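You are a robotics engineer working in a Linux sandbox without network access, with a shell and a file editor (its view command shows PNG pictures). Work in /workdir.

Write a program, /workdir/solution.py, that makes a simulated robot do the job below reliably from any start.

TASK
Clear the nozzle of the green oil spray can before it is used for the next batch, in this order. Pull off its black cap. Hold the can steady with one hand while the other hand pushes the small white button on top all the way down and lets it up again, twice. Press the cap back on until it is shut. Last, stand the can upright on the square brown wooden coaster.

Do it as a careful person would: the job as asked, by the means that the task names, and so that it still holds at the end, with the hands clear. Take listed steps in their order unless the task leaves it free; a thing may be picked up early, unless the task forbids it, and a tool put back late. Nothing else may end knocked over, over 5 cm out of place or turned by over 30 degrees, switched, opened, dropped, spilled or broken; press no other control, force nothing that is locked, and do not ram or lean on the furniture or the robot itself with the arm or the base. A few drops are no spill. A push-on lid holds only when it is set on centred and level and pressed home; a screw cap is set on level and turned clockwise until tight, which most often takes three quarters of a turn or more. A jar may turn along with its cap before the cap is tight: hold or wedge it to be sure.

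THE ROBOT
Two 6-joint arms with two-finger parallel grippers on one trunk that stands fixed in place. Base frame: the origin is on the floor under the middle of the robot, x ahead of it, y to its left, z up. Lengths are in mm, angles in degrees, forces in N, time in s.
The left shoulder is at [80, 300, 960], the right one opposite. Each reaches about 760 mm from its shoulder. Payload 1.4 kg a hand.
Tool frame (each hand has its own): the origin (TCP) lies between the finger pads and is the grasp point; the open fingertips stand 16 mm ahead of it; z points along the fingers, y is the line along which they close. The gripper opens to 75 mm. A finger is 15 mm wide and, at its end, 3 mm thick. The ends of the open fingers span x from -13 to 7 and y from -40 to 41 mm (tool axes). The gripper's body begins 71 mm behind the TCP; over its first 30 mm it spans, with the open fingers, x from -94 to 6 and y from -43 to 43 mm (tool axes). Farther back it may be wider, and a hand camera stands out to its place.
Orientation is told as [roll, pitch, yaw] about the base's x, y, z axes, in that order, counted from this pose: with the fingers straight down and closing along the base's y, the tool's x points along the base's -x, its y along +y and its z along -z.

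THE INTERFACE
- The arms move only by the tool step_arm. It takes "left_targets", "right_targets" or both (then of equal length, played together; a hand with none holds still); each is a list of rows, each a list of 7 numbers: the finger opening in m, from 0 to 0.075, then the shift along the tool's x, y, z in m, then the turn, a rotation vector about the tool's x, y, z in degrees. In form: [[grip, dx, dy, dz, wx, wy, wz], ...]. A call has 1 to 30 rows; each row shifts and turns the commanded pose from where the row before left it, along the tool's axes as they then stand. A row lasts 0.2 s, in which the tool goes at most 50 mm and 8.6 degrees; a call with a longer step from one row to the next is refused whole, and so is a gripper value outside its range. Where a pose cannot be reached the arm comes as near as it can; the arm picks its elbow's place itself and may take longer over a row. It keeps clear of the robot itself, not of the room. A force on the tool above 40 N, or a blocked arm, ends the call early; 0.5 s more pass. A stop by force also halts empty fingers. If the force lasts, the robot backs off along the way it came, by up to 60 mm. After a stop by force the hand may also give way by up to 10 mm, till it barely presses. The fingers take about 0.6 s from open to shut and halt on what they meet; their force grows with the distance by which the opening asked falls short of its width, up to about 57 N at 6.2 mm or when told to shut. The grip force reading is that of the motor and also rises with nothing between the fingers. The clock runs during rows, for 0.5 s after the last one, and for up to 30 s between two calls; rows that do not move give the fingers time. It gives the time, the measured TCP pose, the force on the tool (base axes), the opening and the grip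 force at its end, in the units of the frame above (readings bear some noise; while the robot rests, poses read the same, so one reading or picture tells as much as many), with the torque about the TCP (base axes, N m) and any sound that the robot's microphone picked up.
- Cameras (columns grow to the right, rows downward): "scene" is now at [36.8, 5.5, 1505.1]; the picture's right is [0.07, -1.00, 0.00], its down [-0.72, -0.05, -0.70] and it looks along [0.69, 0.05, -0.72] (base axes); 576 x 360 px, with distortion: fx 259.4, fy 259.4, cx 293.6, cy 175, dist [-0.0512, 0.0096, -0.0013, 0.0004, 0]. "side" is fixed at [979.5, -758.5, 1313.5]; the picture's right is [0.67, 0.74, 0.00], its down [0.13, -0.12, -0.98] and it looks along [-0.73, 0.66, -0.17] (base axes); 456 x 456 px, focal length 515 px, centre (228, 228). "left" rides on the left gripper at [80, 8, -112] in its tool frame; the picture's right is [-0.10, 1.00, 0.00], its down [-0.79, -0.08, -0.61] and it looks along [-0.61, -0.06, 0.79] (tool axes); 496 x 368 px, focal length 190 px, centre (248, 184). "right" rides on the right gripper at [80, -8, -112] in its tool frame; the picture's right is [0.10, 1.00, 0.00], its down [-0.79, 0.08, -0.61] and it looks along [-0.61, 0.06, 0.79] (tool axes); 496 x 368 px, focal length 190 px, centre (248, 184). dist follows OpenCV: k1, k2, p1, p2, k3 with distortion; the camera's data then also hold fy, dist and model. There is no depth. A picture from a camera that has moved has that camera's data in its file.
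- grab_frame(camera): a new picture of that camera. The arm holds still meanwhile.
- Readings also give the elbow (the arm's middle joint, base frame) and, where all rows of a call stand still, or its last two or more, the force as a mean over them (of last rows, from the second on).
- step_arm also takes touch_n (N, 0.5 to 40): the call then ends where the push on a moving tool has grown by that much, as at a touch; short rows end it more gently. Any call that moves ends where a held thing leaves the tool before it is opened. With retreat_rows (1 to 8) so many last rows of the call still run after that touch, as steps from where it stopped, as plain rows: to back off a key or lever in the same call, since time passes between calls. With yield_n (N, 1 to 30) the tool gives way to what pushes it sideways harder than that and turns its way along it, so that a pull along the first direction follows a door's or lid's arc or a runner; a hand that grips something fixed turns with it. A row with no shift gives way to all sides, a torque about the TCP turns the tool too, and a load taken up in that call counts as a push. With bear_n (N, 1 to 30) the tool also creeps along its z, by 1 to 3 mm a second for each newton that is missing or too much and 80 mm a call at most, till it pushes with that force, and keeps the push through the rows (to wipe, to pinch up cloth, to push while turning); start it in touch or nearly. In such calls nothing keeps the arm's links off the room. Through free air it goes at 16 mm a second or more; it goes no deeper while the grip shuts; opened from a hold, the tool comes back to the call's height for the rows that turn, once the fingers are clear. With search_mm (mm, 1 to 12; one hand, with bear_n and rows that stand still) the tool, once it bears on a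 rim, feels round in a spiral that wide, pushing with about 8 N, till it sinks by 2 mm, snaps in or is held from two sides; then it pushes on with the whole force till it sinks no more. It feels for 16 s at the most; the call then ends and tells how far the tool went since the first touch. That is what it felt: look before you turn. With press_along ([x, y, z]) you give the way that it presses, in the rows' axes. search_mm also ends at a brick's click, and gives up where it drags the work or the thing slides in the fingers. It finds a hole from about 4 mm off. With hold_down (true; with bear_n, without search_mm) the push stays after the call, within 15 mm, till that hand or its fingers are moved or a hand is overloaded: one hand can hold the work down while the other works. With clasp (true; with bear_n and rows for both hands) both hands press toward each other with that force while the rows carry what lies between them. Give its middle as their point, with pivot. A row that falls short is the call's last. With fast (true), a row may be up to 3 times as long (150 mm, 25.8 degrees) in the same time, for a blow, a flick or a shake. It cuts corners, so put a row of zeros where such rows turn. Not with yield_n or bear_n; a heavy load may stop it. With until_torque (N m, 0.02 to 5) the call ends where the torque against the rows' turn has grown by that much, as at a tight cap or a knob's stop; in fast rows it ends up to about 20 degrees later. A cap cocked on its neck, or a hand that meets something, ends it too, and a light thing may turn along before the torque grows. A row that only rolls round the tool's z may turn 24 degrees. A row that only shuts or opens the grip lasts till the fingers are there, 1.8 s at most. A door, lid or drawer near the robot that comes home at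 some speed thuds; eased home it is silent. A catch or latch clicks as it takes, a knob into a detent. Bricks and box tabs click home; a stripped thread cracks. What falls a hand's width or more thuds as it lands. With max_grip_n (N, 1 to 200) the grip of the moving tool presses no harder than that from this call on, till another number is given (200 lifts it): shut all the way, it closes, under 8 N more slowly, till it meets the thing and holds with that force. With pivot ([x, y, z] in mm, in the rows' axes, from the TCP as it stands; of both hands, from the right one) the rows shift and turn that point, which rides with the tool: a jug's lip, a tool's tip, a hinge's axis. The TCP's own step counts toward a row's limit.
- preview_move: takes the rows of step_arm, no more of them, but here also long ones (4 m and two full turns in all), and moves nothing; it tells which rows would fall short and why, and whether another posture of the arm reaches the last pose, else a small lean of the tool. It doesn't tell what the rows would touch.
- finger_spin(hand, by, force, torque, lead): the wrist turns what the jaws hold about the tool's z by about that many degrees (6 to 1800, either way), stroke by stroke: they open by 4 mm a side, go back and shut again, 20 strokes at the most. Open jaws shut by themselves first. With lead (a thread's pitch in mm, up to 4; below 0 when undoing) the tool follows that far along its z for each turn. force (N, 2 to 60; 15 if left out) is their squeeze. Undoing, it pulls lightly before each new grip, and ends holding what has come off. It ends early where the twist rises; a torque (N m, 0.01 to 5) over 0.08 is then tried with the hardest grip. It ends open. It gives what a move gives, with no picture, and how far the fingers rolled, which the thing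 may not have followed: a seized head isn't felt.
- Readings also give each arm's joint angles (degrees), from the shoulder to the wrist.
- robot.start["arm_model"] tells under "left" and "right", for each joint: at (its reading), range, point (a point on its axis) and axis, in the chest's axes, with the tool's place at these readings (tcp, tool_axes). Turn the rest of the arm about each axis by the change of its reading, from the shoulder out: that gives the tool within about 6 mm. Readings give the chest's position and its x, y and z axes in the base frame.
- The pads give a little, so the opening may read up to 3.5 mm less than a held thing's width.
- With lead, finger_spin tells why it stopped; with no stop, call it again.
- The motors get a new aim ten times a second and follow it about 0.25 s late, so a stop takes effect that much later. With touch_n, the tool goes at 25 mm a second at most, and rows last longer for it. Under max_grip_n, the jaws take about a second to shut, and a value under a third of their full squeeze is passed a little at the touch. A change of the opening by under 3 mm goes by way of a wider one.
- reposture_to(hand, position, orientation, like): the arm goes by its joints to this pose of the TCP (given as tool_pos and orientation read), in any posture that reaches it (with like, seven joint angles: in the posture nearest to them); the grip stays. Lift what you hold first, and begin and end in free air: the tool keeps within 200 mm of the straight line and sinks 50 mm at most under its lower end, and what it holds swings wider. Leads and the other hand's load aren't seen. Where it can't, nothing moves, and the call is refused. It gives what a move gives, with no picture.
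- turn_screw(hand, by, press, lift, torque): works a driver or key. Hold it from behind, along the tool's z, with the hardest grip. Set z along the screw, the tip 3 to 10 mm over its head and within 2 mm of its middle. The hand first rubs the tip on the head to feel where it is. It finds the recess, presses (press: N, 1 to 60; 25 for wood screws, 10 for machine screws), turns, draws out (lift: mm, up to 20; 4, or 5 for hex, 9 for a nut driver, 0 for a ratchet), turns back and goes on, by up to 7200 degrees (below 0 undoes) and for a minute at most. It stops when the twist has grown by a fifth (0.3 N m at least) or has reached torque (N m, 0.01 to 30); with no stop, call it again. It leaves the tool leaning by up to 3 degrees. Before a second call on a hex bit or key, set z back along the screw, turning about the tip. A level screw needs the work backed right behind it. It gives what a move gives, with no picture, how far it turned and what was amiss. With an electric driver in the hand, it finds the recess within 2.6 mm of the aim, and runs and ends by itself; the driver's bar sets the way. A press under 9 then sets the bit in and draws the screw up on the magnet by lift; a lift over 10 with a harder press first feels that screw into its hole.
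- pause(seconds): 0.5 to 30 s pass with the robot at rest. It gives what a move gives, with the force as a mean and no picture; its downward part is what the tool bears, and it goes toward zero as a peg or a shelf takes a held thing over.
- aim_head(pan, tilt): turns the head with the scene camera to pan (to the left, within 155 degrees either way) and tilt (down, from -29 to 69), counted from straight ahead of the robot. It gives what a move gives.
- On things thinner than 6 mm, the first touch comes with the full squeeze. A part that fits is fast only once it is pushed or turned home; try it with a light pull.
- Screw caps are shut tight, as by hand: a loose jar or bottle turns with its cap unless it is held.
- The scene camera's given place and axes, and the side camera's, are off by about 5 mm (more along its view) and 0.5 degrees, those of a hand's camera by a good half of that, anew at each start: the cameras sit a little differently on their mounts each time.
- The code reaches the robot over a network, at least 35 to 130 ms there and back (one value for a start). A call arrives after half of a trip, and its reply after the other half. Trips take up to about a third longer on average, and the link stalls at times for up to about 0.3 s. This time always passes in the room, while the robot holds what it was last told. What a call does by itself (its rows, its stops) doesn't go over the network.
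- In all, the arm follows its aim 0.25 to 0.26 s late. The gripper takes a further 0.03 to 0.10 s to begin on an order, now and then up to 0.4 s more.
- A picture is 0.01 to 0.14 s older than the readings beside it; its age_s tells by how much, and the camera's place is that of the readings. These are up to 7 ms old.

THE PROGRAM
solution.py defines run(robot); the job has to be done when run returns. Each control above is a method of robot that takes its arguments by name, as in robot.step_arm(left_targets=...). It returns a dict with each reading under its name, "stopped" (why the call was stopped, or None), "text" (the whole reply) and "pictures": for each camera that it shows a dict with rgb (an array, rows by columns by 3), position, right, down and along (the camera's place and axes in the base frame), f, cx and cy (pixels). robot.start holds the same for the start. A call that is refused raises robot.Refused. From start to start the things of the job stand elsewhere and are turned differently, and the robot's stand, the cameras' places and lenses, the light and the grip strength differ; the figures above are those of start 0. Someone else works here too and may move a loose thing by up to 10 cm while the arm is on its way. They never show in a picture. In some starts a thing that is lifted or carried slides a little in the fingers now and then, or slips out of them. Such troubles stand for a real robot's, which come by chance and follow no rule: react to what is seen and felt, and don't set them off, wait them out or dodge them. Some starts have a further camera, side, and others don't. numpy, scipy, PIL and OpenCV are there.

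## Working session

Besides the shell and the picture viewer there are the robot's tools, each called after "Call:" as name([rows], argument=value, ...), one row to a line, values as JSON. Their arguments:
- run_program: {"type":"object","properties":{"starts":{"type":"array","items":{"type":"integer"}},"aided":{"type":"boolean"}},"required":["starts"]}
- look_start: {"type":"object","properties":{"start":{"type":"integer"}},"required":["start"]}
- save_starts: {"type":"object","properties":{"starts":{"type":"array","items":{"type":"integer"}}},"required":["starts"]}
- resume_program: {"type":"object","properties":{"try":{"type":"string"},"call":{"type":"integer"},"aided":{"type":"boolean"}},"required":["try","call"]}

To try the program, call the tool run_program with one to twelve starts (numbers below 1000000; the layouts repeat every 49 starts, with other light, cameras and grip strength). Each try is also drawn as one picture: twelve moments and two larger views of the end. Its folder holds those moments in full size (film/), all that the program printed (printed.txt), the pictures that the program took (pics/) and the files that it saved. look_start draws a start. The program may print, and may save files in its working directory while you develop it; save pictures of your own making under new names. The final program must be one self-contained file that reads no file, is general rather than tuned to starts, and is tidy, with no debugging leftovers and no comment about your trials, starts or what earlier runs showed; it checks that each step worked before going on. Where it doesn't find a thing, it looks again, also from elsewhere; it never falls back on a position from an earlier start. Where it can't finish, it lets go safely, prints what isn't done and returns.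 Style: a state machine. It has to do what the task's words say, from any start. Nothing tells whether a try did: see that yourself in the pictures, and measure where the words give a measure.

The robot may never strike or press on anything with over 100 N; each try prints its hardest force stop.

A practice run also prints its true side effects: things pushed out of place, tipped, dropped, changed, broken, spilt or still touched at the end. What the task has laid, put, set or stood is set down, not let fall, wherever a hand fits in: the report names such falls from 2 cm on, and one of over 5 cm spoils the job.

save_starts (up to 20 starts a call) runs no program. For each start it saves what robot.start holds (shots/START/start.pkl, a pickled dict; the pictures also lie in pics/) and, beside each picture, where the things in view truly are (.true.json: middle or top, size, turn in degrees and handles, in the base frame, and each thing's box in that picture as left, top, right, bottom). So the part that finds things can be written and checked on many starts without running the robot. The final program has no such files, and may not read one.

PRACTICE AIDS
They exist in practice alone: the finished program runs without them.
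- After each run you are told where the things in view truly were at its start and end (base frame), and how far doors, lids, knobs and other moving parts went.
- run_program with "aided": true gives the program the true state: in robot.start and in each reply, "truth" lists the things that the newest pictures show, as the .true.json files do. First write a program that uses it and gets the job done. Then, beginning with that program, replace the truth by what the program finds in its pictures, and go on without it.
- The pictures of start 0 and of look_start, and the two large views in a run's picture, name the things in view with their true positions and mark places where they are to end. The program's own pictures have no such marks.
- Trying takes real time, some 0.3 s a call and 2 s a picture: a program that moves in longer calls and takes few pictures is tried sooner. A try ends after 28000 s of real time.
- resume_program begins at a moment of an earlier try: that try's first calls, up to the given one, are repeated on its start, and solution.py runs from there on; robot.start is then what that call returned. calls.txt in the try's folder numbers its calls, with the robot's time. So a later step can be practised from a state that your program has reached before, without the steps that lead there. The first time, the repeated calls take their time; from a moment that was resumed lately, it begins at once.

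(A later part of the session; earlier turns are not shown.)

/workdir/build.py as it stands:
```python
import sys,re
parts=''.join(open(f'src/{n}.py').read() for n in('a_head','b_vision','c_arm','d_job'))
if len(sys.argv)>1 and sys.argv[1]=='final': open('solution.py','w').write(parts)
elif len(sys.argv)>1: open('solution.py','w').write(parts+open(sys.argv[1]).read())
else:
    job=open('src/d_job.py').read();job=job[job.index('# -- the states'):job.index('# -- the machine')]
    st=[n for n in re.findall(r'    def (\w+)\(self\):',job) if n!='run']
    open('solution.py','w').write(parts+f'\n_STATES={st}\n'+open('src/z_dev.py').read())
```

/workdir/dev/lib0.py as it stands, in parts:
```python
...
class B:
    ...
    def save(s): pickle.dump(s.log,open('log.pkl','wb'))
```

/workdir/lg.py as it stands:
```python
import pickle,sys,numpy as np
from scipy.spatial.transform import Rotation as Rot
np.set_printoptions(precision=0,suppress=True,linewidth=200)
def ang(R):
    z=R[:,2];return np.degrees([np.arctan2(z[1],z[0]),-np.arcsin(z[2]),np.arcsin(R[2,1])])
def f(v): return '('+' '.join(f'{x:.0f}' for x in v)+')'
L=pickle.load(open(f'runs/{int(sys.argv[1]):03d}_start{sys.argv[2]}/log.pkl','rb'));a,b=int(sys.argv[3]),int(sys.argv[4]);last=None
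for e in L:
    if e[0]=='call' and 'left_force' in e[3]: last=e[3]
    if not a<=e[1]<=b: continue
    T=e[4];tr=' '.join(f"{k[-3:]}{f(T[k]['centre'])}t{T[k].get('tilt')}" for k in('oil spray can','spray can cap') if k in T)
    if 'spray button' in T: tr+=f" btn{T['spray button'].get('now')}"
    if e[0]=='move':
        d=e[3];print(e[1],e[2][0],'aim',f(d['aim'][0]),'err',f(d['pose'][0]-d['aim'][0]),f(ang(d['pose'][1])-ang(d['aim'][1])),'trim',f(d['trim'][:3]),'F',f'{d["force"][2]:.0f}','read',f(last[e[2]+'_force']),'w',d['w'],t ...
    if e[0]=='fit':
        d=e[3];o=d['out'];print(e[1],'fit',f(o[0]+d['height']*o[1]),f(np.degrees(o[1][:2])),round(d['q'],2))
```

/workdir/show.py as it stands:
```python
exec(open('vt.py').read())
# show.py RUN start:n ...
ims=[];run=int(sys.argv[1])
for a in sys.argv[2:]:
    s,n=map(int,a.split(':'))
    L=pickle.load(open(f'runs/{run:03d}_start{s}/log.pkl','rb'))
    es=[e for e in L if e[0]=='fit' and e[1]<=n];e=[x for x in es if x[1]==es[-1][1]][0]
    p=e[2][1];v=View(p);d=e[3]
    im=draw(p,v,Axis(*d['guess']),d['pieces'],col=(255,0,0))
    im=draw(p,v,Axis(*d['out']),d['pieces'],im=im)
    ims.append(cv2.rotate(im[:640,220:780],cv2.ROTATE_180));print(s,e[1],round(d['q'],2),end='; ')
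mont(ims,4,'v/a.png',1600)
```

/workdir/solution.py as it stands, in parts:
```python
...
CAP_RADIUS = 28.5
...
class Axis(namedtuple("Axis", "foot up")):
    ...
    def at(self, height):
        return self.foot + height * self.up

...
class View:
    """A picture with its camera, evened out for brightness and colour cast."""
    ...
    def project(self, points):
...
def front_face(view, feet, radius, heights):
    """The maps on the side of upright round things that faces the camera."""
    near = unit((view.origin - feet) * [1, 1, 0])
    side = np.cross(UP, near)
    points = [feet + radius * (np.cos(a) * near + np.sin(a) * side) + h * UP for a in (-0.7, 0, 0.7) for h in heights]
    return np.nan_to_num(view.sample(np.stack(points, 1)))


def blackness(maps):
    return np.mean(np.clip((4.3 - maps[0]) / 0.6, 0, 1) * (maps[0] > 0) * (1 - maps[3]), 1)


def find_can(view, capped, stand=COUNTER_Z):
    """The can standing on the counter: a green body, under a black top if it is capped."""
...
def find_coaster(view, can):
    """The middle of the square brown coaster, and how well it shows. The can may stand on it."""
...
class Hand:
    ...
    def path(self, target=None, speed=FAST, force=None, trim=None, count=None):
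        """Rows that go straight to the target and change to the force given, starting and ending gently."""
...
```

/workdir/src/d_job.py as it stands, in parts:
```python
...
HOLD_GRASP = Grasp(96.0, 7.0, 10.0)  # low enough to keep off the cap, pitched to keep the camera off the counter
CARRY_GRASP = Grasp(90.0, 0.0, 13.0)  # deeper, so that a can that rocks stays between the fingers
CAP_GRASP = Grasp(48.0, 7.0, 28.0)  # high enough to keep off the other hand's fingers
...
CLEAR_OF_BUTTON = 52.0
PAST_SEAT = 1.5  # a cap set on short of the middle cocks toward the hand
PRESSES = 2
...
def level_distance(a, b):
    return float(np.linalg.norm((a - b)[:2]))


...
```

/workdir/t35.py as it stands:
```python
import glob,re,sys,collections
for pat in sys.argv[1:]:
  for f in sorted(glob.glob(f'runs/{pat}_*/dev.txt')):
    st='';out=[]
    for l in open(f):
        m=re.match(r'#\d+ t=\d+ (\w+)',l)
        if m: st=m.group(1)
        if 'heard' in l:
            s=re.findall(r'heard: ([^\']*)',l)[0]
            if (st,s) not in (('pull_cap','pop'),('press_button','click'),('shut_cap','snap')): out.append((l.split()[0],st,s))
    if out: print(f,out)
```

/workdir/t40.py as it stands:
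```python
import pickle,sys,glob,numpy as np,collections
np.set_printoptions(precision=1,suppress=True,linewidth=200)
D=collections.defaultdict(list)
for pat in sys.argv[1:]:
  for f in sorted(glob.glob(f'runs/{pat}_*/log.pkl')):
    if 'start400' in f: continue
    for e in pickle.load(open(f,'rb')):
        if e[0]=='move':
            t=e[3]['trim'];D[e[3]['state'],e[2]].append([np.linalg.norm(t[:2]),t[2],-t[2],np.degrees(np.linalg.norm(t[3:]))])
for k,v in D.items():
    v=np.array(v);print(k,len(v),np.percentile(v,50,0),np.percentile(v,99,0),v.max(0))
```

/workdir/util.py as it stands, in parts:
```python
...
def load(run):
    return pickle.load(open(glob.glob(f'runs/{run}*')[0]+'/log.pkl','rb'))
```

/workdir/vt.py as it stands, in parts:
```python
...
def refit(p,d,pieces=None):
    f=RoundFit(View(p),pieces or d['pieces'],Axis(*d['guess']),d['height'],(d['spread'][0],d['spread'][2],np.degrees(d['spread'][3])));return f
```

```bash
cd /workdir && python t34.py 046 2>&1 | sed -n 1,5p; python t37.py 046 | sed -n '2p;7p;9p;12,13p'; python t35.py 046; python t40.py 046 | head -12; python lg.py 46 123 186 254 | cut -c1-175
```

```text
8 fails 0
run start ok tilt | off f,s | grav f,s | cap f,s | can f,s | pull f,s | fetchfit f,s
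[]
mean [ 0.6 -1.2  0.1  0.1  0.  -0.5  0.7 -1.7 -1.  -0.3 -0.7  0.  -0.3  0.1]
sd   [0.5 1.2 1.1 0.2 0.2 1.2 1.3 1.  1.2 1.4 1.3 1.1 1.  0.3]
inhand foot  mean [1.56 0.1 ] sd [0.6  0.72] | true-est mean [-2.77  0.04] sd [1.21 1.14]
descent      mean [0.87 0.27] sd [1.   0.96] | true-est mean [-2.08 -0.14] sd [2.17 1.95]
G            mean [0.05 0.  ] sd [0.2  0.22] | true-est mean [-1.26  0.13] sd [1.37 1.04]
[-3.7 -2.3 -2.2 -0.7 -0.5 -0.4 -0.1  0.2]
[]
('get_ready', 'right') 9 [0. 0. 0. 0.] [ 0.  0. -0.  0.] [ 0.  0. -0.  0.]
('get_ready', 'left') 9 [0. 0. 0. 0.] [ 0.  0. -0.  0.] [ 0.  0. -0.  0.]
('bring_can', 'right') 144 [ 2.   0.  -0.   0.6] [4.2 9.3 7.  1.4] [4.6 9.8 7.  1.4]
('hold_can', 'right') 83 [ 2.1 -0.9  0.9  0.4] [4.5 9.1 9.2 1.3] [ 4.5 10.6  9.2  1.4]
('pull_cap', 'left') 69 [1.4 0.  0.  0.4] [4.4 5.9 3.5 0.9] [4.4 7.9 3.5 1. ]
('pull_cap', 'right') 14 [ 2.6 -3.   3.   0.5] [3.4 5.4 9.2 1.1] [3.4 5.4 9.2 1.1]
('park_cap', 'left') 85 [ 1.  -1.7  1.7  0.4] [2.8 5.  4.2 0.8] [2.8 5.  4.8 0.8]
('press_button', 'left') 189 [ 1.3  0.9 -0.9  0.4] [3.4 5.9 4.8 0.8] [4.6 5.9 5.2 1. ]
('fetch_cap', 'left') 76 [ 1.   0.  -0.   0.4] [3.9 7.1 4.4 0.8] [3.9 7.3 4.4 0.8]
('shut_cap', 'left') 78 [ 0.8  2.3 -2.3  0.5] [3.1 5.9 4.  1.2] [3.1 6.8 4.  1.2]
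('let_go', 'left') 35 [ 1.3  0.1 -0.1  0.5] [2.2 5.6 4.  1.2] [2.2 5.6 4.  1.2]
('let_go', 'right') 38 [ 2.1 -1.3  1.3  0.4] [4.3 5.4 9.2 1.1] [4.3 5.4 9.2 1.1]
186 r aim (439 99 1032) err (0 -0 -8) (0 -0 0) trim (-1 0 0) F 3 read (2 4 -2) w 54.2 can(420 104 1017)t0 cap(420 104 1106)t0 btn-0.0
187 fit (435 99 1021) (7 -2) 0.39
188 r aim (439 99 1032) err (1 2 2) (0 -1 1) trim (-1 1 8) F 3 read (-0 -0 -4) w 54.2 can(421 106 1028)t0 cap(421 105 1116)t0 btn-0.0
189 r aim (445 65 1032) err (2 4 7) (0 -1 1) trim (-1 1 8) F 3 read (3 5 -0) w 54.2 can(427 74 1034)t0 cap(427 74 1123)t0 btn-0.0
190 fit (440 69 1023) (5 -3) 0.36
191 r aim (451 65 1047) err (1 2 17) (0 -3 1) trim (-1 1 8) F 3 read (-4 -4 -5) w 54.2 can(433 72 1060)t2 cap(435 72 1148)t2 btn-0.0
192 fit (446 67 1046) (7 -2) 0.37
193 r aim (451 65 1047) err (1 1 5) (0 -1 0) trim (-2 -1 -8) F 3 read (-0 0 -2) w 54.2 can(432 72 1047)t4 cap(438 73 1135)t3 btn-0.0
194 r aim (457 31 1047) err (0 2 -7) (-0 2 0) trim (-2 -1 -8) F 3 read (3 4 -0) w 54.2 can(438 38 1035)t6 cap(446 41 1123)t6 btn-0.0
195 r aim (457 31 1047) err (0 1 -3) (0 0 -0) trim (-2 -2 -1) F 3 read (3 4 -1) w 54.2 can(439 37 1039)t4 cap(444 40 1128)t4 btn-0.0
196 r aim (463 -3 1047) err (0 -0 -1) (-0 0 -0) trim (-2 -2 -1) F 3 read (4 3 -0) w 54.2 can(445 1 1042)t4 cap(450 4 1130)t4 btn-0.0
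197 r aim (469 -37 1047) err (2 -1 -1) (-0 0 -0) trim (-2 -2 -1) F 3 read (3 4 -1) w 54.2 can(453 -35 1043)t4 cap(458 -31 1131)t4 btn-0.0
198 r aim (475 -72 1047) err (0 -0 -1) (-0 -0 -0) trim (-2 -2 -1) F 3 read (7 4 1) w 54.2 can(458 -69 1043)t4 cap(463 -65 1131)t4 btn-0.0
199 r aim (481 -106 1047) err (1 -0 0) (-0 -1 -0) trim (-2 -2 -1) F 3 read (2 3 -2) w 54.2 can(466 -104 1045)t4 cap(469 -100 1134)t4 btn-0.0
200 r aim (487 -140 1047) err (2 -1 1) (-0 -1 -0) trim (-2 -2 -1) F 3 read (-0 1 -3) w 54.2 can(473 -140 1046)t4 cap(476 -135 1135)t4 btn-0.0
201 r aim (493 -174 1058) err (-1 -1 -7) (0 -0 0) trim (-2 -2 -1) F 3 read (-4 1 -5) w 54.2 can(476 -175 1049)t4 cap(481 -170 1137)t4 btn-0.0
202 fit (487 -175 1047) (9 -1) 0.43
203 r aim (491 -174 1046) err (0 -1 -0) (-0 -0 0) trim (-2 -2 -1) F 3 read (3 0 0) w 54.2 can(475 -176 1044)t4 cap(478 -171 1133)t4 btn-0.0
204 fit (484 -175 1040) (8 -1) 0.4
205 r aim (497 -208 1046) err (2 -2 1) (-0 -1 -0) trim (-2 -2 -1) F 3 read (5 2 1) w 54.2 can(483 -211 1045)t4 cap(485 -206 1133)t4 btn-0.0
206 r aim (503 -242 1046) err (-2 -2 -1) (-0 -0 -0) trim (-2 -2 -1) F 3 read (-6 0 -6) w 54.2 can(485 -247 1043)t4 cap(487 -241 1132)t4 btn-0.0
207 r aim (509 -276 1046) err (-3 -3 3) (-0 -1 -1) trim (-2 -2 -1) F 3 read (-5 2 -5) w 54.2 can(490 -283 1047)t5 cap(492 -276 1135)t5 btn-0.0
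208 r aim (509 -276 1046) err (-0 -1 -1) (-0 0 -0) trim (1 0 -4) F 3 read (-6 0 -4) w 54.2 can(493 -283 1043)t5 cap(496 -276 1131)t5 btn-0.0
210 r aim (509 -276 1043) err (0 -1 2) (-0 -0 -0) trim (1 0 -4) F 3 read (-1 -1 -1) w 54.2 can(493 -283 1043)t5 cap(496 -276 1131)t5 btn-0.0
211 fit (503 -277 1041) (7 -2) 0.39
212 r aim (509 -276 1043) err (1 -0 2) (0 -0 -0) trim (1 1 -6) F 3 read (-0 -1 0) w 54.2 can(494 -282 1043)t5 cap(497 -275 1131)t5 btn-0.0
213 r aim (509 -276 1029) err (1 -0 1) (0 -0 -0) trim (1 1 -6) F 3 read (0 -2 2) w 54.2 can(494 -282 1028)t5 cap(497 -275 1117)t5 btn-0.0
214 r aim (509 -276 1029) err (1 0 -1) (0 0 -0) trim (1 1 -6) F -1 read (-1 -1 4) w 54.2 can(494 -282 1027)t5 cap(497 -275 1115)t5 btn-0.0
215 r aim (509 -276 1028) err (0 0 0) (-0 0 -0) trim (1 1 -6) F 0 read (-3 0 -1) w 54.2 can(494 -282 1027)t5 cap(497 -275 1115)t5 btn-0.0
216 r aim (509 -276 1028) err (0 0 0) (-0 0 -0) trim (1 1 -6) F 0 read (-2 0 0) w 75.0 can(494 -284 1026)t3 cap(498 -281 1115)t3 btn-0.0
217 r aim (444 -306 1060) err (4 0 -5) (-0 1 0) trim (1 1 -6) F 0 read (2 0 0) w 75.0 can(491 -287 1025)t0 cap(491 -287 1113)t0 btn-0.0
218 r aim (444 -306 1085) err (3 0 -11) (0 1 1) trim (1 1 -6) F 0 read (-0 2 -2) w 75.0 can(491 -287 1025)t0 cap(491 -287 1113)t0 btn-0.0
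219 r aim (335 -330 1110) err (2 -0 4) (0 -1 -0) trim (0 0 0) F 0 read (1 1 0) w 75.0 can(491 -287 1025)t0 cap(491 -287 1113)t0 btn-0.0
221 r aim (351 -292 1101) err (-1 -2 2) (-0 -0 0) trim (0 0 0) F 0 read (-0 1 1) w 75.0 can(491 -287 1025)t0 cap(491 -287 1113)t0 btn-0.0
222 fit (494 -281 1002) (9 -5) 0.62
223 r aim (414 -285 1033) err (0 -0 1) (-0 0 -0) trim (0 0 0) F 0 read (-0 1 2) w 75.0 can(491 -287 1025)t0 cap(491 -287 1113)t0 btn-0.0
224 fit (499 -288 1011) (7 -5) 0.58
225 r aim (461 -290 1024) err (-2 -0 -6) (-0 1 0) trim (0 0 0) F 0 read (-3 2 -2) w 75.0 can(491 -287 1025)t0 cap(491 -287 1113)t0 btn-0.0
226 r aim (461 -290 1024) err (1 0 1) (0 -0 0) trim (2 0 5) F 0 read (2 2 1) w 75.0 can(491 -287 1025)t0 cap(491 -287 1113)t0 btn-0.0
227 fit (503 -287 1016) (8 -5) 0.55
228 r aim (503 -287 1016) err (-1 -0 1) (0 -0 -0) trim (2 0 5) F 0 read (-3 -0 -2) w 75.0 can(491 -287 1025)t0 cap(491 -287 1113)t0 btn-0.0
229 fit (506 -286 1021) (8 -5) 0.5
230 r aim (506 -286 1021) err (1 -0 3) (0 -1 -0) trim (2 0 5) F 0 read (-5 -0 -4) w 75.0 can(491 -287 1025)t0 cap(491 -287 1113)t0 btn-0.0
231 r aim (506 -286 1021) err (1 -0 2) (0 -0 0) trim (1 0 2) F 0 read (-2 -0 -1) w 75.0 can(491 -287 1025)t0 cap(491 -287 1113)t0 btn-0.0
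232 r aim (506 -286 1021) err (1 -1 2) (0 -0 0) trim (-0 1 0) F 0 read (1 1 0) w 75.0 can(491 -287 1025)t0 cap(491 -287 1113)t0 btn-0.0
233 r aim (506 -286 1021) err (-0 -0 -1) (-0 0 -0) trim (-1 1 -1) F 0 read (-1 -1 -1) w 75.0 can(491 -287 1025)t0 cap(491 -287 1113)t0 btn-0.0
234 fit (505 -285 1021) (8 -5) 0.51
235 r aim (506 -286 1021) err (-1 -0 -2) (-0 1 -0) trim (-1 1 -1) F 0 read (-0 -0 -1) w 54.7 can(491 -287 1025)t0 cap(491 -287 1113)t0 btn-0.0
236 r aim (505 -287 1032) err (0 0 -5) (-0 1 0) trim (-1 1 -0) F 3 read (-1 -1 -6) w 54.7 can(491 -286 1032)t1 cap(493 -286 1121)t1 btn-0.0
237 fit (504 -285 1027) (7 -6) 0.32
237 fit (504 -285 1027) (6 -6) 0.32
238 r aim (505 -287 1032) err (-0 1 1) (-0 0 0) trim (-1 1 4) F 3 read (0 -1 -5) w 54.7 can(491 -286 1038)t0 cap(491 -286 1127)t0 btn-0.0
239 r aim (495 -274 1032) err (3 -0 9) (0 -1 -0) trim (-1 1 4) F 3 read (5 -1 -1) w 54.7 can(485 -274 1047)t1 cap(483 -274 1135)t1 btn-0.0
240 fit (498 -273 1042) (3 -5) 0.32
241 r aim (495 -274 1032) err (-0 -0 1) (0 -0 -0) trim (-4 2 -4) F 3 read (2 -1 -2) w 54.7 can(481 -274 1039)t0 cap(481 -274 1127)t0 btn-0.0
243 r aim (495 -274 1029) err (-2 -0 -0) (-0 0 -0) trim (-4 2 -4) F 3 read (2 -1 0) w 54.7 can(480 -274 1034)t1 cap(480 -274 1123)t1 btn-0.0
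244 fit (492 -272 1016) (8 -5) 0.28
244 fit (492 -272 1016) (8 -5) 0.29
245 r aim (493 -274 1015) err (-2 0 5) (-0 -0 -0) trim (-4 2 -4) F 3 read (0 -1 0) w 54.7 can(478 -274 1025)t0 cap(478 -274 1114)t0 btn-0.0
246 r aim (493 -274 1015) err (-2 -1 3) (-0 0 -0) trim (-4 2 -4) F -1 read (2 -0 4) w 54.7 can(478 -274 1025)t0 cap(478 -274 1113)t0 btn-0.0
247 r aim (492 -275 1018) err (-0 0 0) (0 -0 0) trim (-4 2 -4) F 0 read (2 -0 -1) w 54.7 can(478 -274 1025)t0 cap(478 -274 1113)t0 btn-0.0
248 r aim (492 -275 1018) err (-1 0 -0) (-0 0 -0) trim (-4 2 -4) F 0 read (2 -1 0) w 74.8 can(478 -274 1025)t0 cap(478 -274 1113)t0 btn-0.0
249 l aim (335 330 1109) err (0 0 -0) (-0 0 -0) trim (0 0 0) F 0 read (0 -1 0) w 75.0 can(478 -274 1025)t0 cap(478 -274 1113)t0 btn-0.0
250 r aim (491 -275 1018) err (-0 0 -1) (-0 0 -0) trim (-4 2 -4) F 0 read (2 -1 1) w 74.8 can(478 -274 1025)t0 cap(478 -274 1113)t0 btn-0.0
251 r aim (418 -278 1046) err (0 1 -1) (0 -0 -0) trim (-4 2 -4) F 0 read (2 -1 2) w 74.8 can(478 -274 1025)t0 cap(478 -274 1113)t0 btn-0.0
252 r aim (418 -278 1071) err (-3 1 -8) (0 1 -0) trim (-4 2 -4) F 0 read (-0 -2 -3) w 74.8 can(478 -274 1025)t0 cap(478 -274 1113)t0 btn-0.0
253 r aim (335 -330 1110) err (3 1 2) (-0 -0 0) trim (0 0 0) F 0 read (1 -1 2) w 74.8 can(478 -274 1025)t0 cap(478 -274 1113)t0 btn-0.0
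```

```bash
cd /workdir && cat t32.py; sed -i "s/np.degrees(d\['spread'\]\[3\])))/np.degrees(d['spread'][3])),45)/" vt.py; python show.py 46 123:187 123:190 123:244 123:34 400:30 401:33 407:30 406:30
```

```text
import pickle,sys,glob,numpy as np
for pat in sys.argv[1:]:
    q=[];res=[]
    for f in sorted(glob.glob(f'runs/{pat}_*/log.pkl')):
        L=pickle.load(open(f,'rb'));ref=None
        for e in L:
            if e[0]!='fit' or e[3]['state'] not in('bring_can','stand_can'): continue
            d=e[3];h=e[2][0];w=d['last'][h+'_gripper_width'];c=e[4]['oil spray can']
            dz=(d['out'][0]+76*d['out'][1])[2]-c['centre'][2]
            if w>65: ref=dz
            else: q.append(d['q']);res.append(dz-ref)
    print(pat,len(q),'q',np.percentile(q,[0,2,10,50,90]).round(2),'z residual',np.percentile(res,[0,2,10,50,90,98,100]).round())
123 187 0.39; 123 190 0.36; 123 244 0.28; 123 34 0.43; 400 30 0.59; 401 33 0.48; 407 28 0.47; 406 30 0.45; 
```

View /workdir/v/a.png

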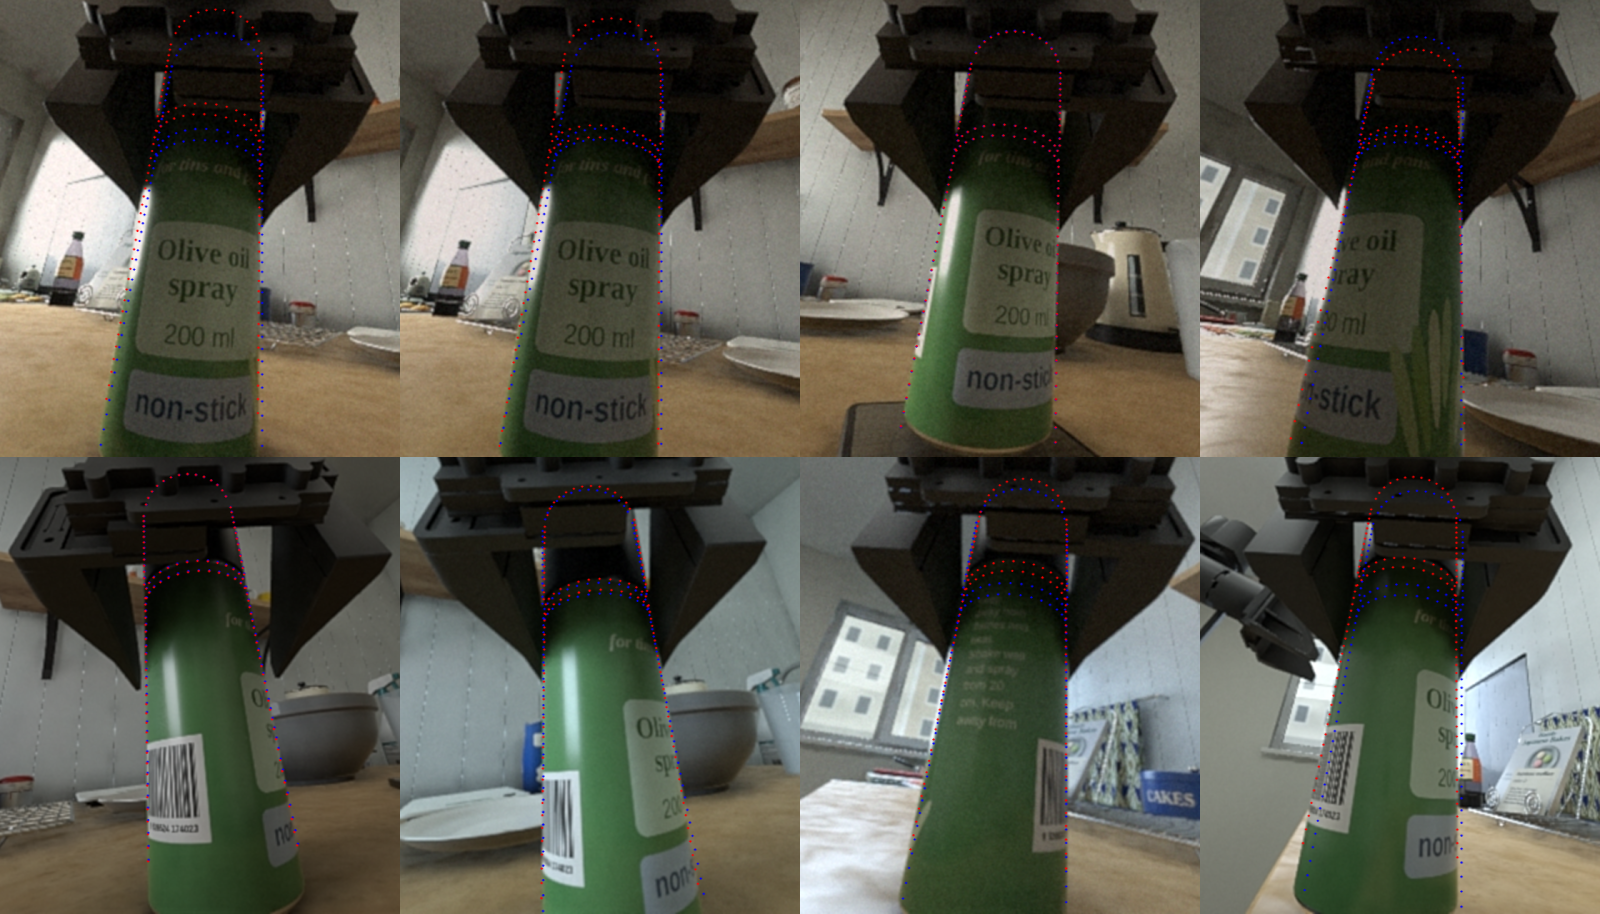

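```bash
cd /workdir && python t32.py 029 030 032 039 042 045 046; python t31.py 046 | tail -12; grep -c SLID runs/046*/dev.txt; python lg.py 46 401 24 40 | cut -c1-170
```

```text
029 90 q [0.43 0.44 0.46 0.51 0.57] z residual [-9. -9. -7. -2.  1.  2.  2.]
030 117 q [0.43 0.45 0.47 0.52 0.58] z residual [-8. -8. -7. -1.  2.  3.  4.]
032 21 q [0.49 0.49 0.5  0.53 0.57] z residual [-7. -7. -6. -1.  2.  3.  3.]
039 50 q [0.35 0.36 0.44 0.5  0.56] z residual [-16.  -8.  -6.  -1.   2.   3.   3.]
042 183 q [0.18 0.4  0.44 0.53 0.61] z residual [-7. -6. -4.  0.  3.  5. 45.]
045 33 q [0.46 0.46 0.49 0.51 0.59] z residual [-9. -8. -6.  0.  3.  4.  5.]
046 75 q [0.28 0.3  0.37 0.43 0.48] z residual [-34. -34. -14.  -1.   2.   3.   3.]
first lift n 17 err [-9. -9. -8. -6. -5. -2. -1.] height [ 0.  0.  2.  4.  6. 16. 18.] corr with trim -0.69 [-0.38 -4.46]
bring 38 err [-2.  0.  2.  4.  5.  7.  9.] height [ 3.  7. 11. 14. 16. 39. 43.] tilt [0. 0. 0. 1. 2. 5. 5.]
stand 76 err [-7. -3. -1.  1.  3.  8. 12.] height [ 8. 10. 15. 22. 26. 30. 34.] tilt [0. 0. 1. 1. 1. 4. 6.]
all heights [ 0.  3. 10. 14. 24. 35. 43.]
runs/046_start123/dev.txt:4
runs/046_start126/dev.txt:0
runs/046_start308/dev.txt:0
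runs/046_start400/dev.txt:0
runs/046_start401/dev.txt:1
runs/046_start406/dev.txt:0
runs/046_start407/dev.txt:0
runs/046_start411/dev.txt:0
24 fit (671 67 1041) (2 -0) 0.59
25 l aim (671 67 1041) err (2 1 -1) (0 0 -0) trim (-0 -1 9) F 0 read (-0 0 -1) w 75.0 can(673 70 1016)t0 cap(673 70 1104)t0
26 l aim (671 67 1041) err (0 -1 -1) (0 0 -0) trim (-2 -2 10) F 0 read (8 -3 1) w 75.0 can(673 70 1016)t0 cap(673 70 1104)t0
27 fit (671 68 1041) (2 -1) 0.58
28 l aim (671 67 1041) err (-0 -2 -1) (-0 0 -0) trim (-2 -2 10) F 0 read (7 -2 1) w 55.1 can(673 70 1016)t0 cap(673 70 1105)t0
29 l aim (671 66 1052) err (1 -1 -8) (-0 -1 0) trim (-2 -2 0) F 3 read (8 -3 -2) w 55.1 can(673 69 1017)t0 cap(673 69 1106)t0
30 fit (671 67 1044) (1 -0) 0.39
31 l aim (671 66 1052) err (1 -1 -1) (-0 -0 0) trim (-2 -1 7) F 3 read (5 -1 -2) w 55.9 can(674 70 1016)t0 cap(673 69 1105)t0
32 l aim (637 72 1052) err (1 -1 6) (-0 -0 0) trim (-2 -1 7) F 3 read (8 -3 -1) w 55.1 can(640 75 1020)t1 cap(641 74 1108)t1
33 fit (638 73 1045) (1 -1) 0.48
34 l aim (637 72 1064) err (-0 -2 -1) (-0 -0 0) trim (-2 -1 7) F 3 read (-6 3 -7) w 55.1 can(638 75 1025)t2 cap(640 74 1114)t2
35 fit (637 73 1051) (2 -1) 0.47
36 l aim (603 79 1064) err (0 -1 4) (0 -0 0) trim (-2 -1 7) F 3 read (8 -2 -0) w 55.1 can(605 82 1030)t2 cap(607 80 1119)t2
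37 l aim (569 85 1064) err (1 1 6) (-0 -0 0) trim (-2 -1 7) F 3 read (5 -3 -0) w 55.1 can(571 90 1033)t1 cap(573 89 1121)t1
38 fit (570 88 1057) (2 -0) 0.46
39 l aim (569 85 1064) err (0 1 4) (0 -0 0) trim (-3 -2 2) F 3 read (4 -3 0) w 55.1 can(571 89 1031)t1 cap(573 88 1120)t1
40 l aim (535 91 1064) err (-0 -1 4) (-0 -0 0) trim (-3 -2 2) F 3 read (5 -1 -1) w 55.1 can(536 94 1031)t2 cap(538 93 1119)t2
```

```bash
cd /workdir && sed -i 's/CARRY_GRASP = Grasp(90.0, 0.0, 13.0)/CARRY_GRASP = Grasp(95.0, 1.5, 11.0)/; s/^PAST_SEAT = 1.5/PAST_SEAT = 2.0/' src/d_job.py && cat dev/drop.py && python build.py && cat dev/drop.py >> solution.py
```

```text
# ---- test: carry the can to and fro, opening the fingers for a moment now and then
import random as _random
_play1 = Body.play
_JOB = []
_rng = _random.Random()
def _play3(self, rows, **k):
    job = _JOB[0]
    if job.carried_can is not None and job.carried_can.hand.grip == 0 and job.armed and not k:
        h = job.carried_can.hand
        if h in rows and len(rows[h]) >= 3 and _rng.random() < 0.17:
            job.armed = False
            own = [list(r) for r in rows[h]]
            n = _rng.choice([2, 3, 4]); a = _rng.randrange(0, len(own))
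            own += h.still(max(0, a + n + 1 - len(own)))
            for i in range(a, a + n): own[i] = [0.0595] + own[i][1:]
            way = np.sum([r[1:4] for r in own[a:a + n + 1]], 0) * 1000
            h0 = _T['oil spray can']['centre'][2] - 1016
            try: return _play1(self, {h: own})
            finally:
                t = _T['oil spray can']
                print(f"rel {n} h{h0:.0f} t{t['tilt']}", end='; ')
    return _play1(self, rows, **k)
Body.play = _play3
def _jrun(self):
    _JOB[:] = [self]; self.armed = False
    self.get_ready(); self.locate()
    for i in range(6):
        self.armed = True
        try:
            self.locate()
            (self.stand_can if i % 2 else self.far)()
        except Setback as e:
            print('setback', e)
            try: self.recover(); self.let_go()
            except Setback as e: print('setback again', e)
        if _T['oil spray can']['tilt'] > 30: print('TOPPLED'); return
def _far(self):
    self.bring_can(); self.withdraw(self.right)
Job.far = _far
Job.run = _jrun
```

Call:
run_program(starts=[302,303,304,314], aided=true)

```text
start 302: the program ran to its end; ended at 391 s after 327 calls; force stops 0; side effects: none; picture: runs/047_start302/film.png
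truly, at the start (base frame, mm): oil spray can middle [595.0, 150.0, 1016.0], turned -14.0 degrees; wooden coaster middle [660.0, -148.0, 944.0], turned 46.0 degrees; spray can cap middle [595.0, 150.0, 1104.0], turned -14.0 degrees; right baking cupboard door middle [518.0, -346.0, 525.0], turned to 0.0 degrees (shut 0.0, open 108.0)
truly, at the end (base frame, mm): oil spray can middle [651.0, -147.0, 1025.0], turned 79.0 degrees; wooden coaster middle [661.0, -148.0, 944.0], turned 46.0 degrees; spray can cap middle [651.0, -147.0, 1113.0], turned 78.0 degrees
truly, parts that move: right baking cupboard door turns from 0 (shut) to 108 (open) degrees: 0 at the start, 0 to 0 on the way, 0 at the end; kitchen scale tare button slides from 0 (shut) to 2 (open) mm: -0 at the start, -0 to -0 on the way, -0 at the end
rel 4 h13 t4; #34 slid 43; rel 2 h6 t2; #77 slid 26; rel 3 h12 t10; #145 slid 21; rel 2 h8 t3; #187 slid 34; rel 3 h18 t6; #242 slid 36; rel 4 h7 t5; #298 slid 28;

start 303: the program ran to its end; ended at 294 s after 240 calls; force stops 0; side effects: oil spray tipped; picture: runs/047_start303/film.png
truly, at the start (base frame, mm): oil spray can middle [673.0, 70.0, 1016.0], turned -31.0 degrees; wooden coaster middle [546.0, -200.0, 944.0], turned 68.0 degrees; right baking cupboard door middle [518.0, -346.0, 525.0], turned to 0.0 degrees (shut 0.0, open 108.0)
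truly, at the end (base frame, mm): oil spray can middle [721.0, -90.0, 968.0], turned -4.0 degrees; wooden coaster middle [547.0, -201.0, 944.0], turned 69.0 degrees
truly, parts that move: right baking cupboard door turns from 0 (shut) to 108 (open) degrees: 0 at the start, 0 to 0 on the way, 0 at the end; kitchen scale tare button slides from 0 (shut) to 2 (open) mm: -0 at the start, -0 to -0 on the way, -0 at the end
rel 4 h0 t0; #27 slid 30; rel 3 h15 t4; #80 slid 43; rel 3 h7 t1; rel 2 h10 t3; #178 slid 48; rel 4 h26 t90; #233 bring_can setback the right hand has lost its load
TOPPLED

start 304: the program ran to its end; ended at 318 s after 273 calls; force stops 0; side effects: none; picture: runs/047_start304/film.png
truly, at the start (base frame, mm): oil spray can middle [592.0, -116.0, 1016.0], turned -8.0 degrees; wooden coaster middle [474.0, -108.0, 944.0], turned -161.0 degrees
truly, at the end (base frame, mm): oil spray can middle [477.0, -119.0, 1025.0], turned 94.0 degrees; wooden coaster middle [480.0, -122.0, 944.0], turned -162.0 degrees; spray can cap middle [477.0, -119.0, 1113.0], turned 94.0 degrees; measuring jug middle [715.0, -540.0, 1012.0], turned -70.0 degrees
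truly, parts that move: kitchen scale tare button slides from 0 (shut) to 2 (open) mm: -0 at the start, -0 to -0 on the way, -0 at the end
rel 3 h26 t3; #83 slid 34; rel 4 h9 t4; #250 slid 30;

start 314: the program ran to its end; ended at 360 s after 305 calls; force stops 0; side effects: none; picture: runs/047_start314/film.png
truly, at the start (base frame, mm): oil spray can middle [636.0, 211.0, 1016.0], turned 9.0 degrees; wooden coaster middle [535.0, -186.0, 944.0], turned 12.0 degrees; spray can cap middle [636.0, 211.0, 1104.0], turned 9.0 degrees; right baking cupboard door middle [518.0, -346.0, 525.0], turned to 0.0 degrees (shut 0.0, open 108.0)
truly, at the end (base frame, mm): oil spray can middle [531.0, -183.0, 1025.0], turned 84.0 degrees; wooden coaster middle [535.0, -186.0, 944.0], turned 12.0 degrees; spray can cap middle [531.0, -183.0, 1113.0], turned 84.0 degrees
truly, parts that move: right baking cupboard door turns from 0 (shut) to 108 (open) degrees: 0 at the start, 0 to 0 on the way, 0 at the end
rel 4 h13 t4; #78 slid 38; #80 slid 3; rel 3 h12 t5; #139 slid 37; rel 4 h9 t2; #184 slid 35; rel 4 h4 t4; #234 slid 30; rel 2 h12 t5; #282 slid 37;
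```

View /workdir/runs/043_start407/film.png

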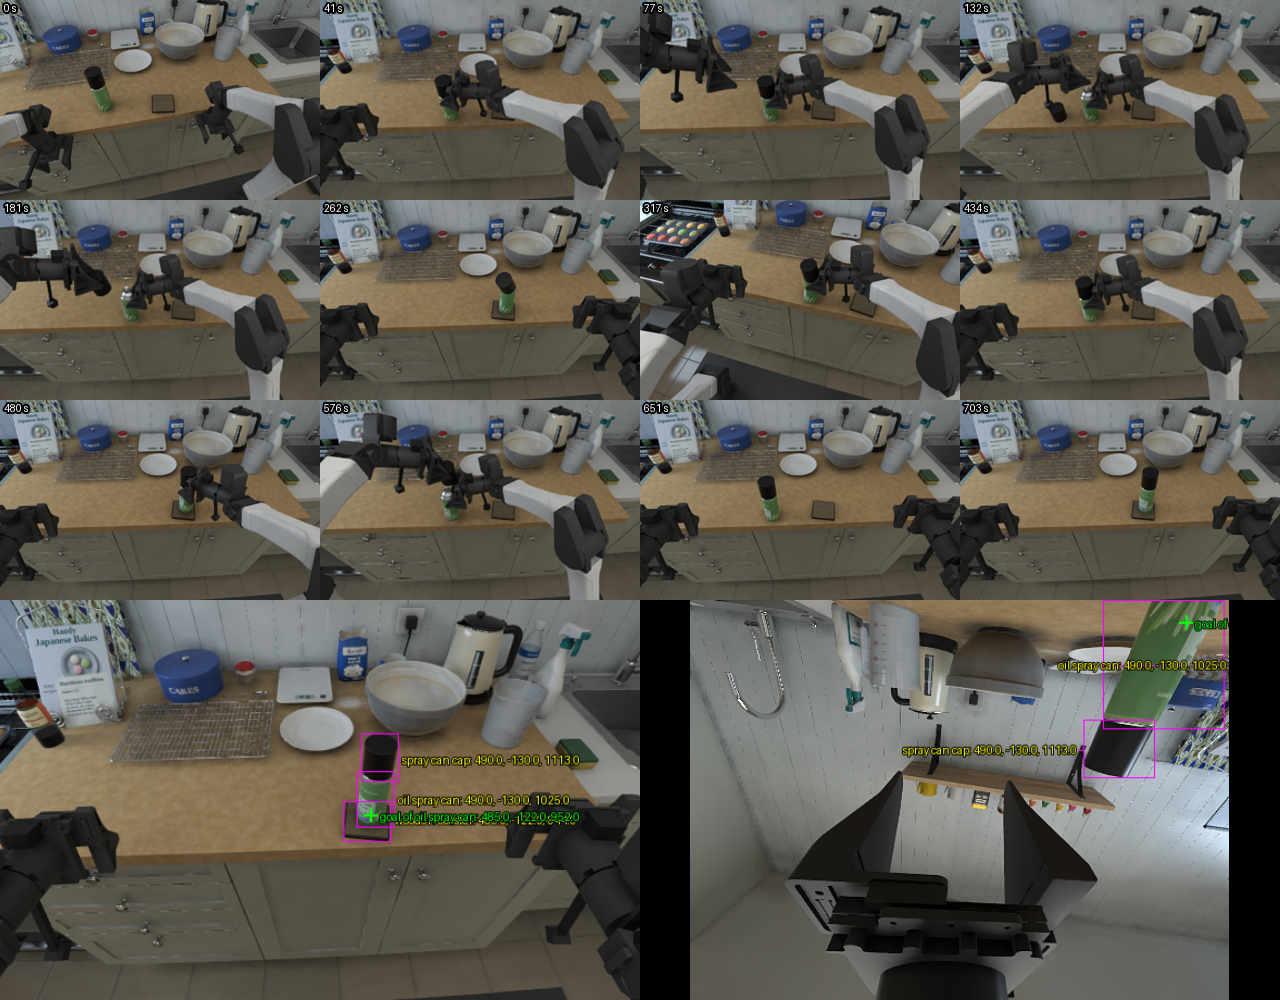

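```bash
cd /workdir && sed -i 's/CARRY_GRASP = Grasp(95.0, 1.5, 11.0)/CARRY_GRASP = Grasp(94.0, 3.0, 11.0)/' src/d_job.py && python build.py final && cat > t43.py <<'EOF'
import sys,glob,json,os,pickle
exec(open('solution.py').read())
from PIL import Image
def pic(p):
    j=json.load(open(p[:-4]+'.json'));j['rgb']=np.array(Image.open(p).convert('RGB'));return j
ims=[]
for s in (407,406,411):
    for p in sorted(glob.glob(f'runs/043_start{s}/pics/*scene.png'))[1:]:
        try: P=pic(p)
        except Exception as e: print(p,e);continue
        if 'right' not in P: print(P.keys());sys.exit()
        v=View(P);bare,bs=find_can(v,False);co,_=find_coaster(v,bare.foot);stand=940+9*(level_distance(bare.foot,co)<55)
        can,cs=find_can(v,True,stand)
        b=blackness(front_face(v,bare.foot[None],CAP_RADIUS,(145,165,185)))[0]
        b2=blackness(front_face(v,bare.foot[None],10,(155,170,185)))[0]
        print(s,os.path.basename(p)[:3],len(ims),bare.foot.round(),f'bare {bs:.2f} capped {cs:.2f} black {b:.2f} {b2:.2f}',cs>max(.45,.75*bs))
        c=v.project(bare.at(120)).astype(int);im=cv2.resize(np.pad(P['rgb'],((50,50),(50,50),(0,0)))[c[1]+10:c[1]+90,c[0]+20:c[0]+80],None,fx=2,fy=2,interpolation=cv2.INTER_CUBIC).copy();cv2.putText(im,str(len(ims)),(2,12),0,.5,(255,255,0));ims.append(im)
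while len(ims)%12: ims.append(ims[0]*0)
Image.fromarray(np.vstack([np.hstack(ims[i:i+12]) for i in range(0,len(ims),12)])).save('v/a.png')
EOF
python t43.py
```

```text
407 008 0 [511. 124. 940.] bare 0.68 capped 0.72 black 1.00 0.97 True
407 160 1 [460. 100. 940.] bare 0.48 capped 0.13 black 0.20 0.00 False
407 201 2 [456.  99. 940.] bare 0.67 capped 0.72 black 1.00 0.99 True
407 235 3 [ 460. -112.  940.] bare 0.37 capped 0.36 black 0.80 0.57 False
407 248 4 [ 484. -121.  940.] bare 0.60 capped 0.44 black 0.69 0.60 False
407 299 5 [454. 104. 940.] bare 0.38 capped 0.32 black 1.00 0.96 False
407 301 6 [456. 102. 940.] bare 0.41 capped 0.31 black 0.84 0.98 False
407 303 7 [450. 100. 940.] bare 0.41 capped 0.35 black 0.95 0.93 False
407 312 8 [454. 102. 940.] bare 0.64 capped 0.51 black 0.88 0.95 True
407 362 9 [456. 104. 940.] bare 0.44 capped 0.14 black 0.22 0.00 False
407 406 10 [455. 103. 940.] bare 0.67 capped 0.73 black 1.00 0.99 True
407 439 11 [ 460. -114.  940.] bare 0.37 capped 0.28 black 0.75 0.63 False
407 449 12 [ 486. -124.  940.] bare 0.65 capped 0.72 black 1.00 1.00 True
407 547 13 [460.  98. 940.] bare 0.43 capped 0.10 black 0.18 0.00 False
407 588 14 [457.  97. 940.] bare 0.65 capped 0.71 black 1.00 0.99 True
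407 623 15 [ 460. -116.  940.] bare 0.24 capped 0.20 black 0.76 0.56 False
407 636 16 [ 490. -121.  940.] bare 0.64 capped 0.71 black 1.00 1.00 True
406 005 17 [460. -76. 940.] bare 0.68 capped 0.72 black 1.00 0.96 True
406 137 18 [406. 102. 940.] bare 0.40 capped 0.13 black 0.29 0.00 False
406 191 19 [405. 104. 940.] bare 0.42 capped 0.13 black 0.20 0.00 False
406 239 20 [402. 102. 940.] bare 0.65 capped 0.72 black 1.00 0.91 True
406 294 21 [ 430. -166.  940.] bare 0.64 capped 0.04 black 0.00 0.06 False
406 312 22 [ 430. -166.  940.] bare 0.65 capped 0.00 black 0.00 0.00 False
406 371 23 [399. 102. 940.] bare 0.37 capped 0.12 black 0.25 0.00 False
406 373 24 [402. 106. 940.] bare 0.33 capped 0.14 black 0.16 0.00 False
406 375 25 [402. 101. 940.] bare 0.41 capped 0.11 black 0.26 0.00 False
406 384 26 [402. 102. 940.] bare 0.65 capped -0.00 black 0.00 0.00 False
406 396 27 [403. 106. 940.] bare 0.39 capped 0.12 black 0.14 0.00 False
406 398 28 [404. 109. 940.] bare 0.34 capped 0.14 black 0.14 0.00 False
406 400 29 [401. 101. 940.] bare 0.41 capped 0.11 black 0.25 0.00 False
406 409 30 [402. 102. 940.] bare 0.65 capped -0.00 black 0.00 0.00 False
406 419 31 [402. 104. 940.] bare 0.41 capped 0.11 black 0.16 0.00 False
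406 421 32 [404. 108. 940.] bare 0.38 capped 0.12 black 0.08 0.00 False
406 423 33 [400. 100. 940.] bare 0.42 capped 0.10 black 0.20 0.00 False
406 432 34 [400. 102. 940.] bare 0.65 capped -0.00 black 0.00 0.00 False
406 444 35 [400. 103. 940.] bare 0.41 capped 0.15 black 0.26 0.00 False
406 446 36 [402. 108. 940.] bare 0.36 capped 0.17 black 0.18 0.00 False
406 448 37 [401. 101. 940.] bare 0.41 capped 0.13 black 0.31 0.00 False
406 457 38 [401. 103. 940.] bare 0.65 capped -0.00 black 0.00 0.00 False
406 468 39 [396. 104. 940.] bare 0.36 capped 0.16 black 0.23 0.00 False
406 470 40 [400. 107. 940.] bare 0.33 capped 0.17 black 0.14 0.00 False
406 472 41 [398. 101. 940.] bare 0.42 capped 0.15 black 0.32 0.00 False
411 005 42 [570. 196. 940.] bare 0.61 capped 0.67 black 1.00 0.98 True
411 167 43 [409. 104. 940.] bare 0.31 capped 0.07 black 0.06 0.00 False
411 211 44 [402.  98. 940.] bare 0.62 capped 0.70 black 1.00 1.00 True
411 251 45 [ 458. -178.  940.] bare 0.39 capped 0.32 black 0.79 0.77 False
411 264 46 [ 478. -183.  940.] bare 0.62 capped 0.68 black 1.00 1.00 True
411 341 47 [425.  99. 940.] bare 0.58 capped 0.43 black 0.68 0.88 False
411 350 48 [421. 100. 940.] bare 0.32 capped 0.24 black 0.90 0.89 False
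411 352 49 [422. 100. 940.] bare 0.24 capped 0.19 black 0.92 0.89 False
411 354 50 [424. 102. 940.] bare 0.37 capped 0.29 black 0.85 0.89 False
411 363 51 [425.  99. 940.] bare 0.58 capped 0.43 black 0.71 0.88 False
411 372 52 [427. 102. 940.] bare 0.33 capped 0.23 black 0.84 0.89 False
411 374 53 [428. 104. 940.] bare 0.33 capped 0.23 black 0.85 0.89 False
411 376 54 [424. 102. 940.] bare 0.36 capped 0.25 black 0.82 0.89 False
411 385 55 [425. 100. 940.] bare 0.58 capped 0.43 black 0.69 0.86 False
411 398 56 [426. 102. 940.] bare 0.28 capped 0.21 black 0.85 0.89 False
411 400 57 [397.  90. 940.] bare 0.26 capped 0.19 black 0.76 1.00 False
411 402 58 [420. 100. 940.] bare 0.33 capped 0.27 black 1.00 0.89 False
411 411 59 [423.  99. 940.] bare 0.56 capped 0.41 black 0.68 0.87 False
411 430 60 [423. 104. 940.] bare 0.32 capped 0.26 black 0.81 0.89 False
411 432 61 [424. 103. 940.] bare 0.29 capped 0.20 black 0.86 0.89 False
411 434 62 [421. 102. 940.] bare 0.35 capped 0.27 black 0.82 0.89 False
411 443 63 [421.  99. 940.] bare 0.57 capped 0.42 black 0.69 0.88 False
411 457 64 [416. 100. 940.] bare 0.28 capped 0.22 black 1.00 0.89 False
411 459 65 [392.  90. 940.] bare 0.24 capped 0.18 black 0.69 1.00 False
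411 461 66 [418. 103. 940.] bare 0.30 capped 0.24 black 0.84 0.88 False
411 470 67 [419.  99. 940.] bare 0.58 capped 0.43 black 0.69 0.87 False
411 481 68 [420. 100. 940.] bare 0.29 capped 0.21 black 0.83 0.87 False
411 483 69 [415. 100. 940.] bare 0.26 capped 0.18 black 0.89 0.89 False
411 485 70 [418. 102. 940.] bare 0.33 capped 0.24 black 0.82 0.89 False
```

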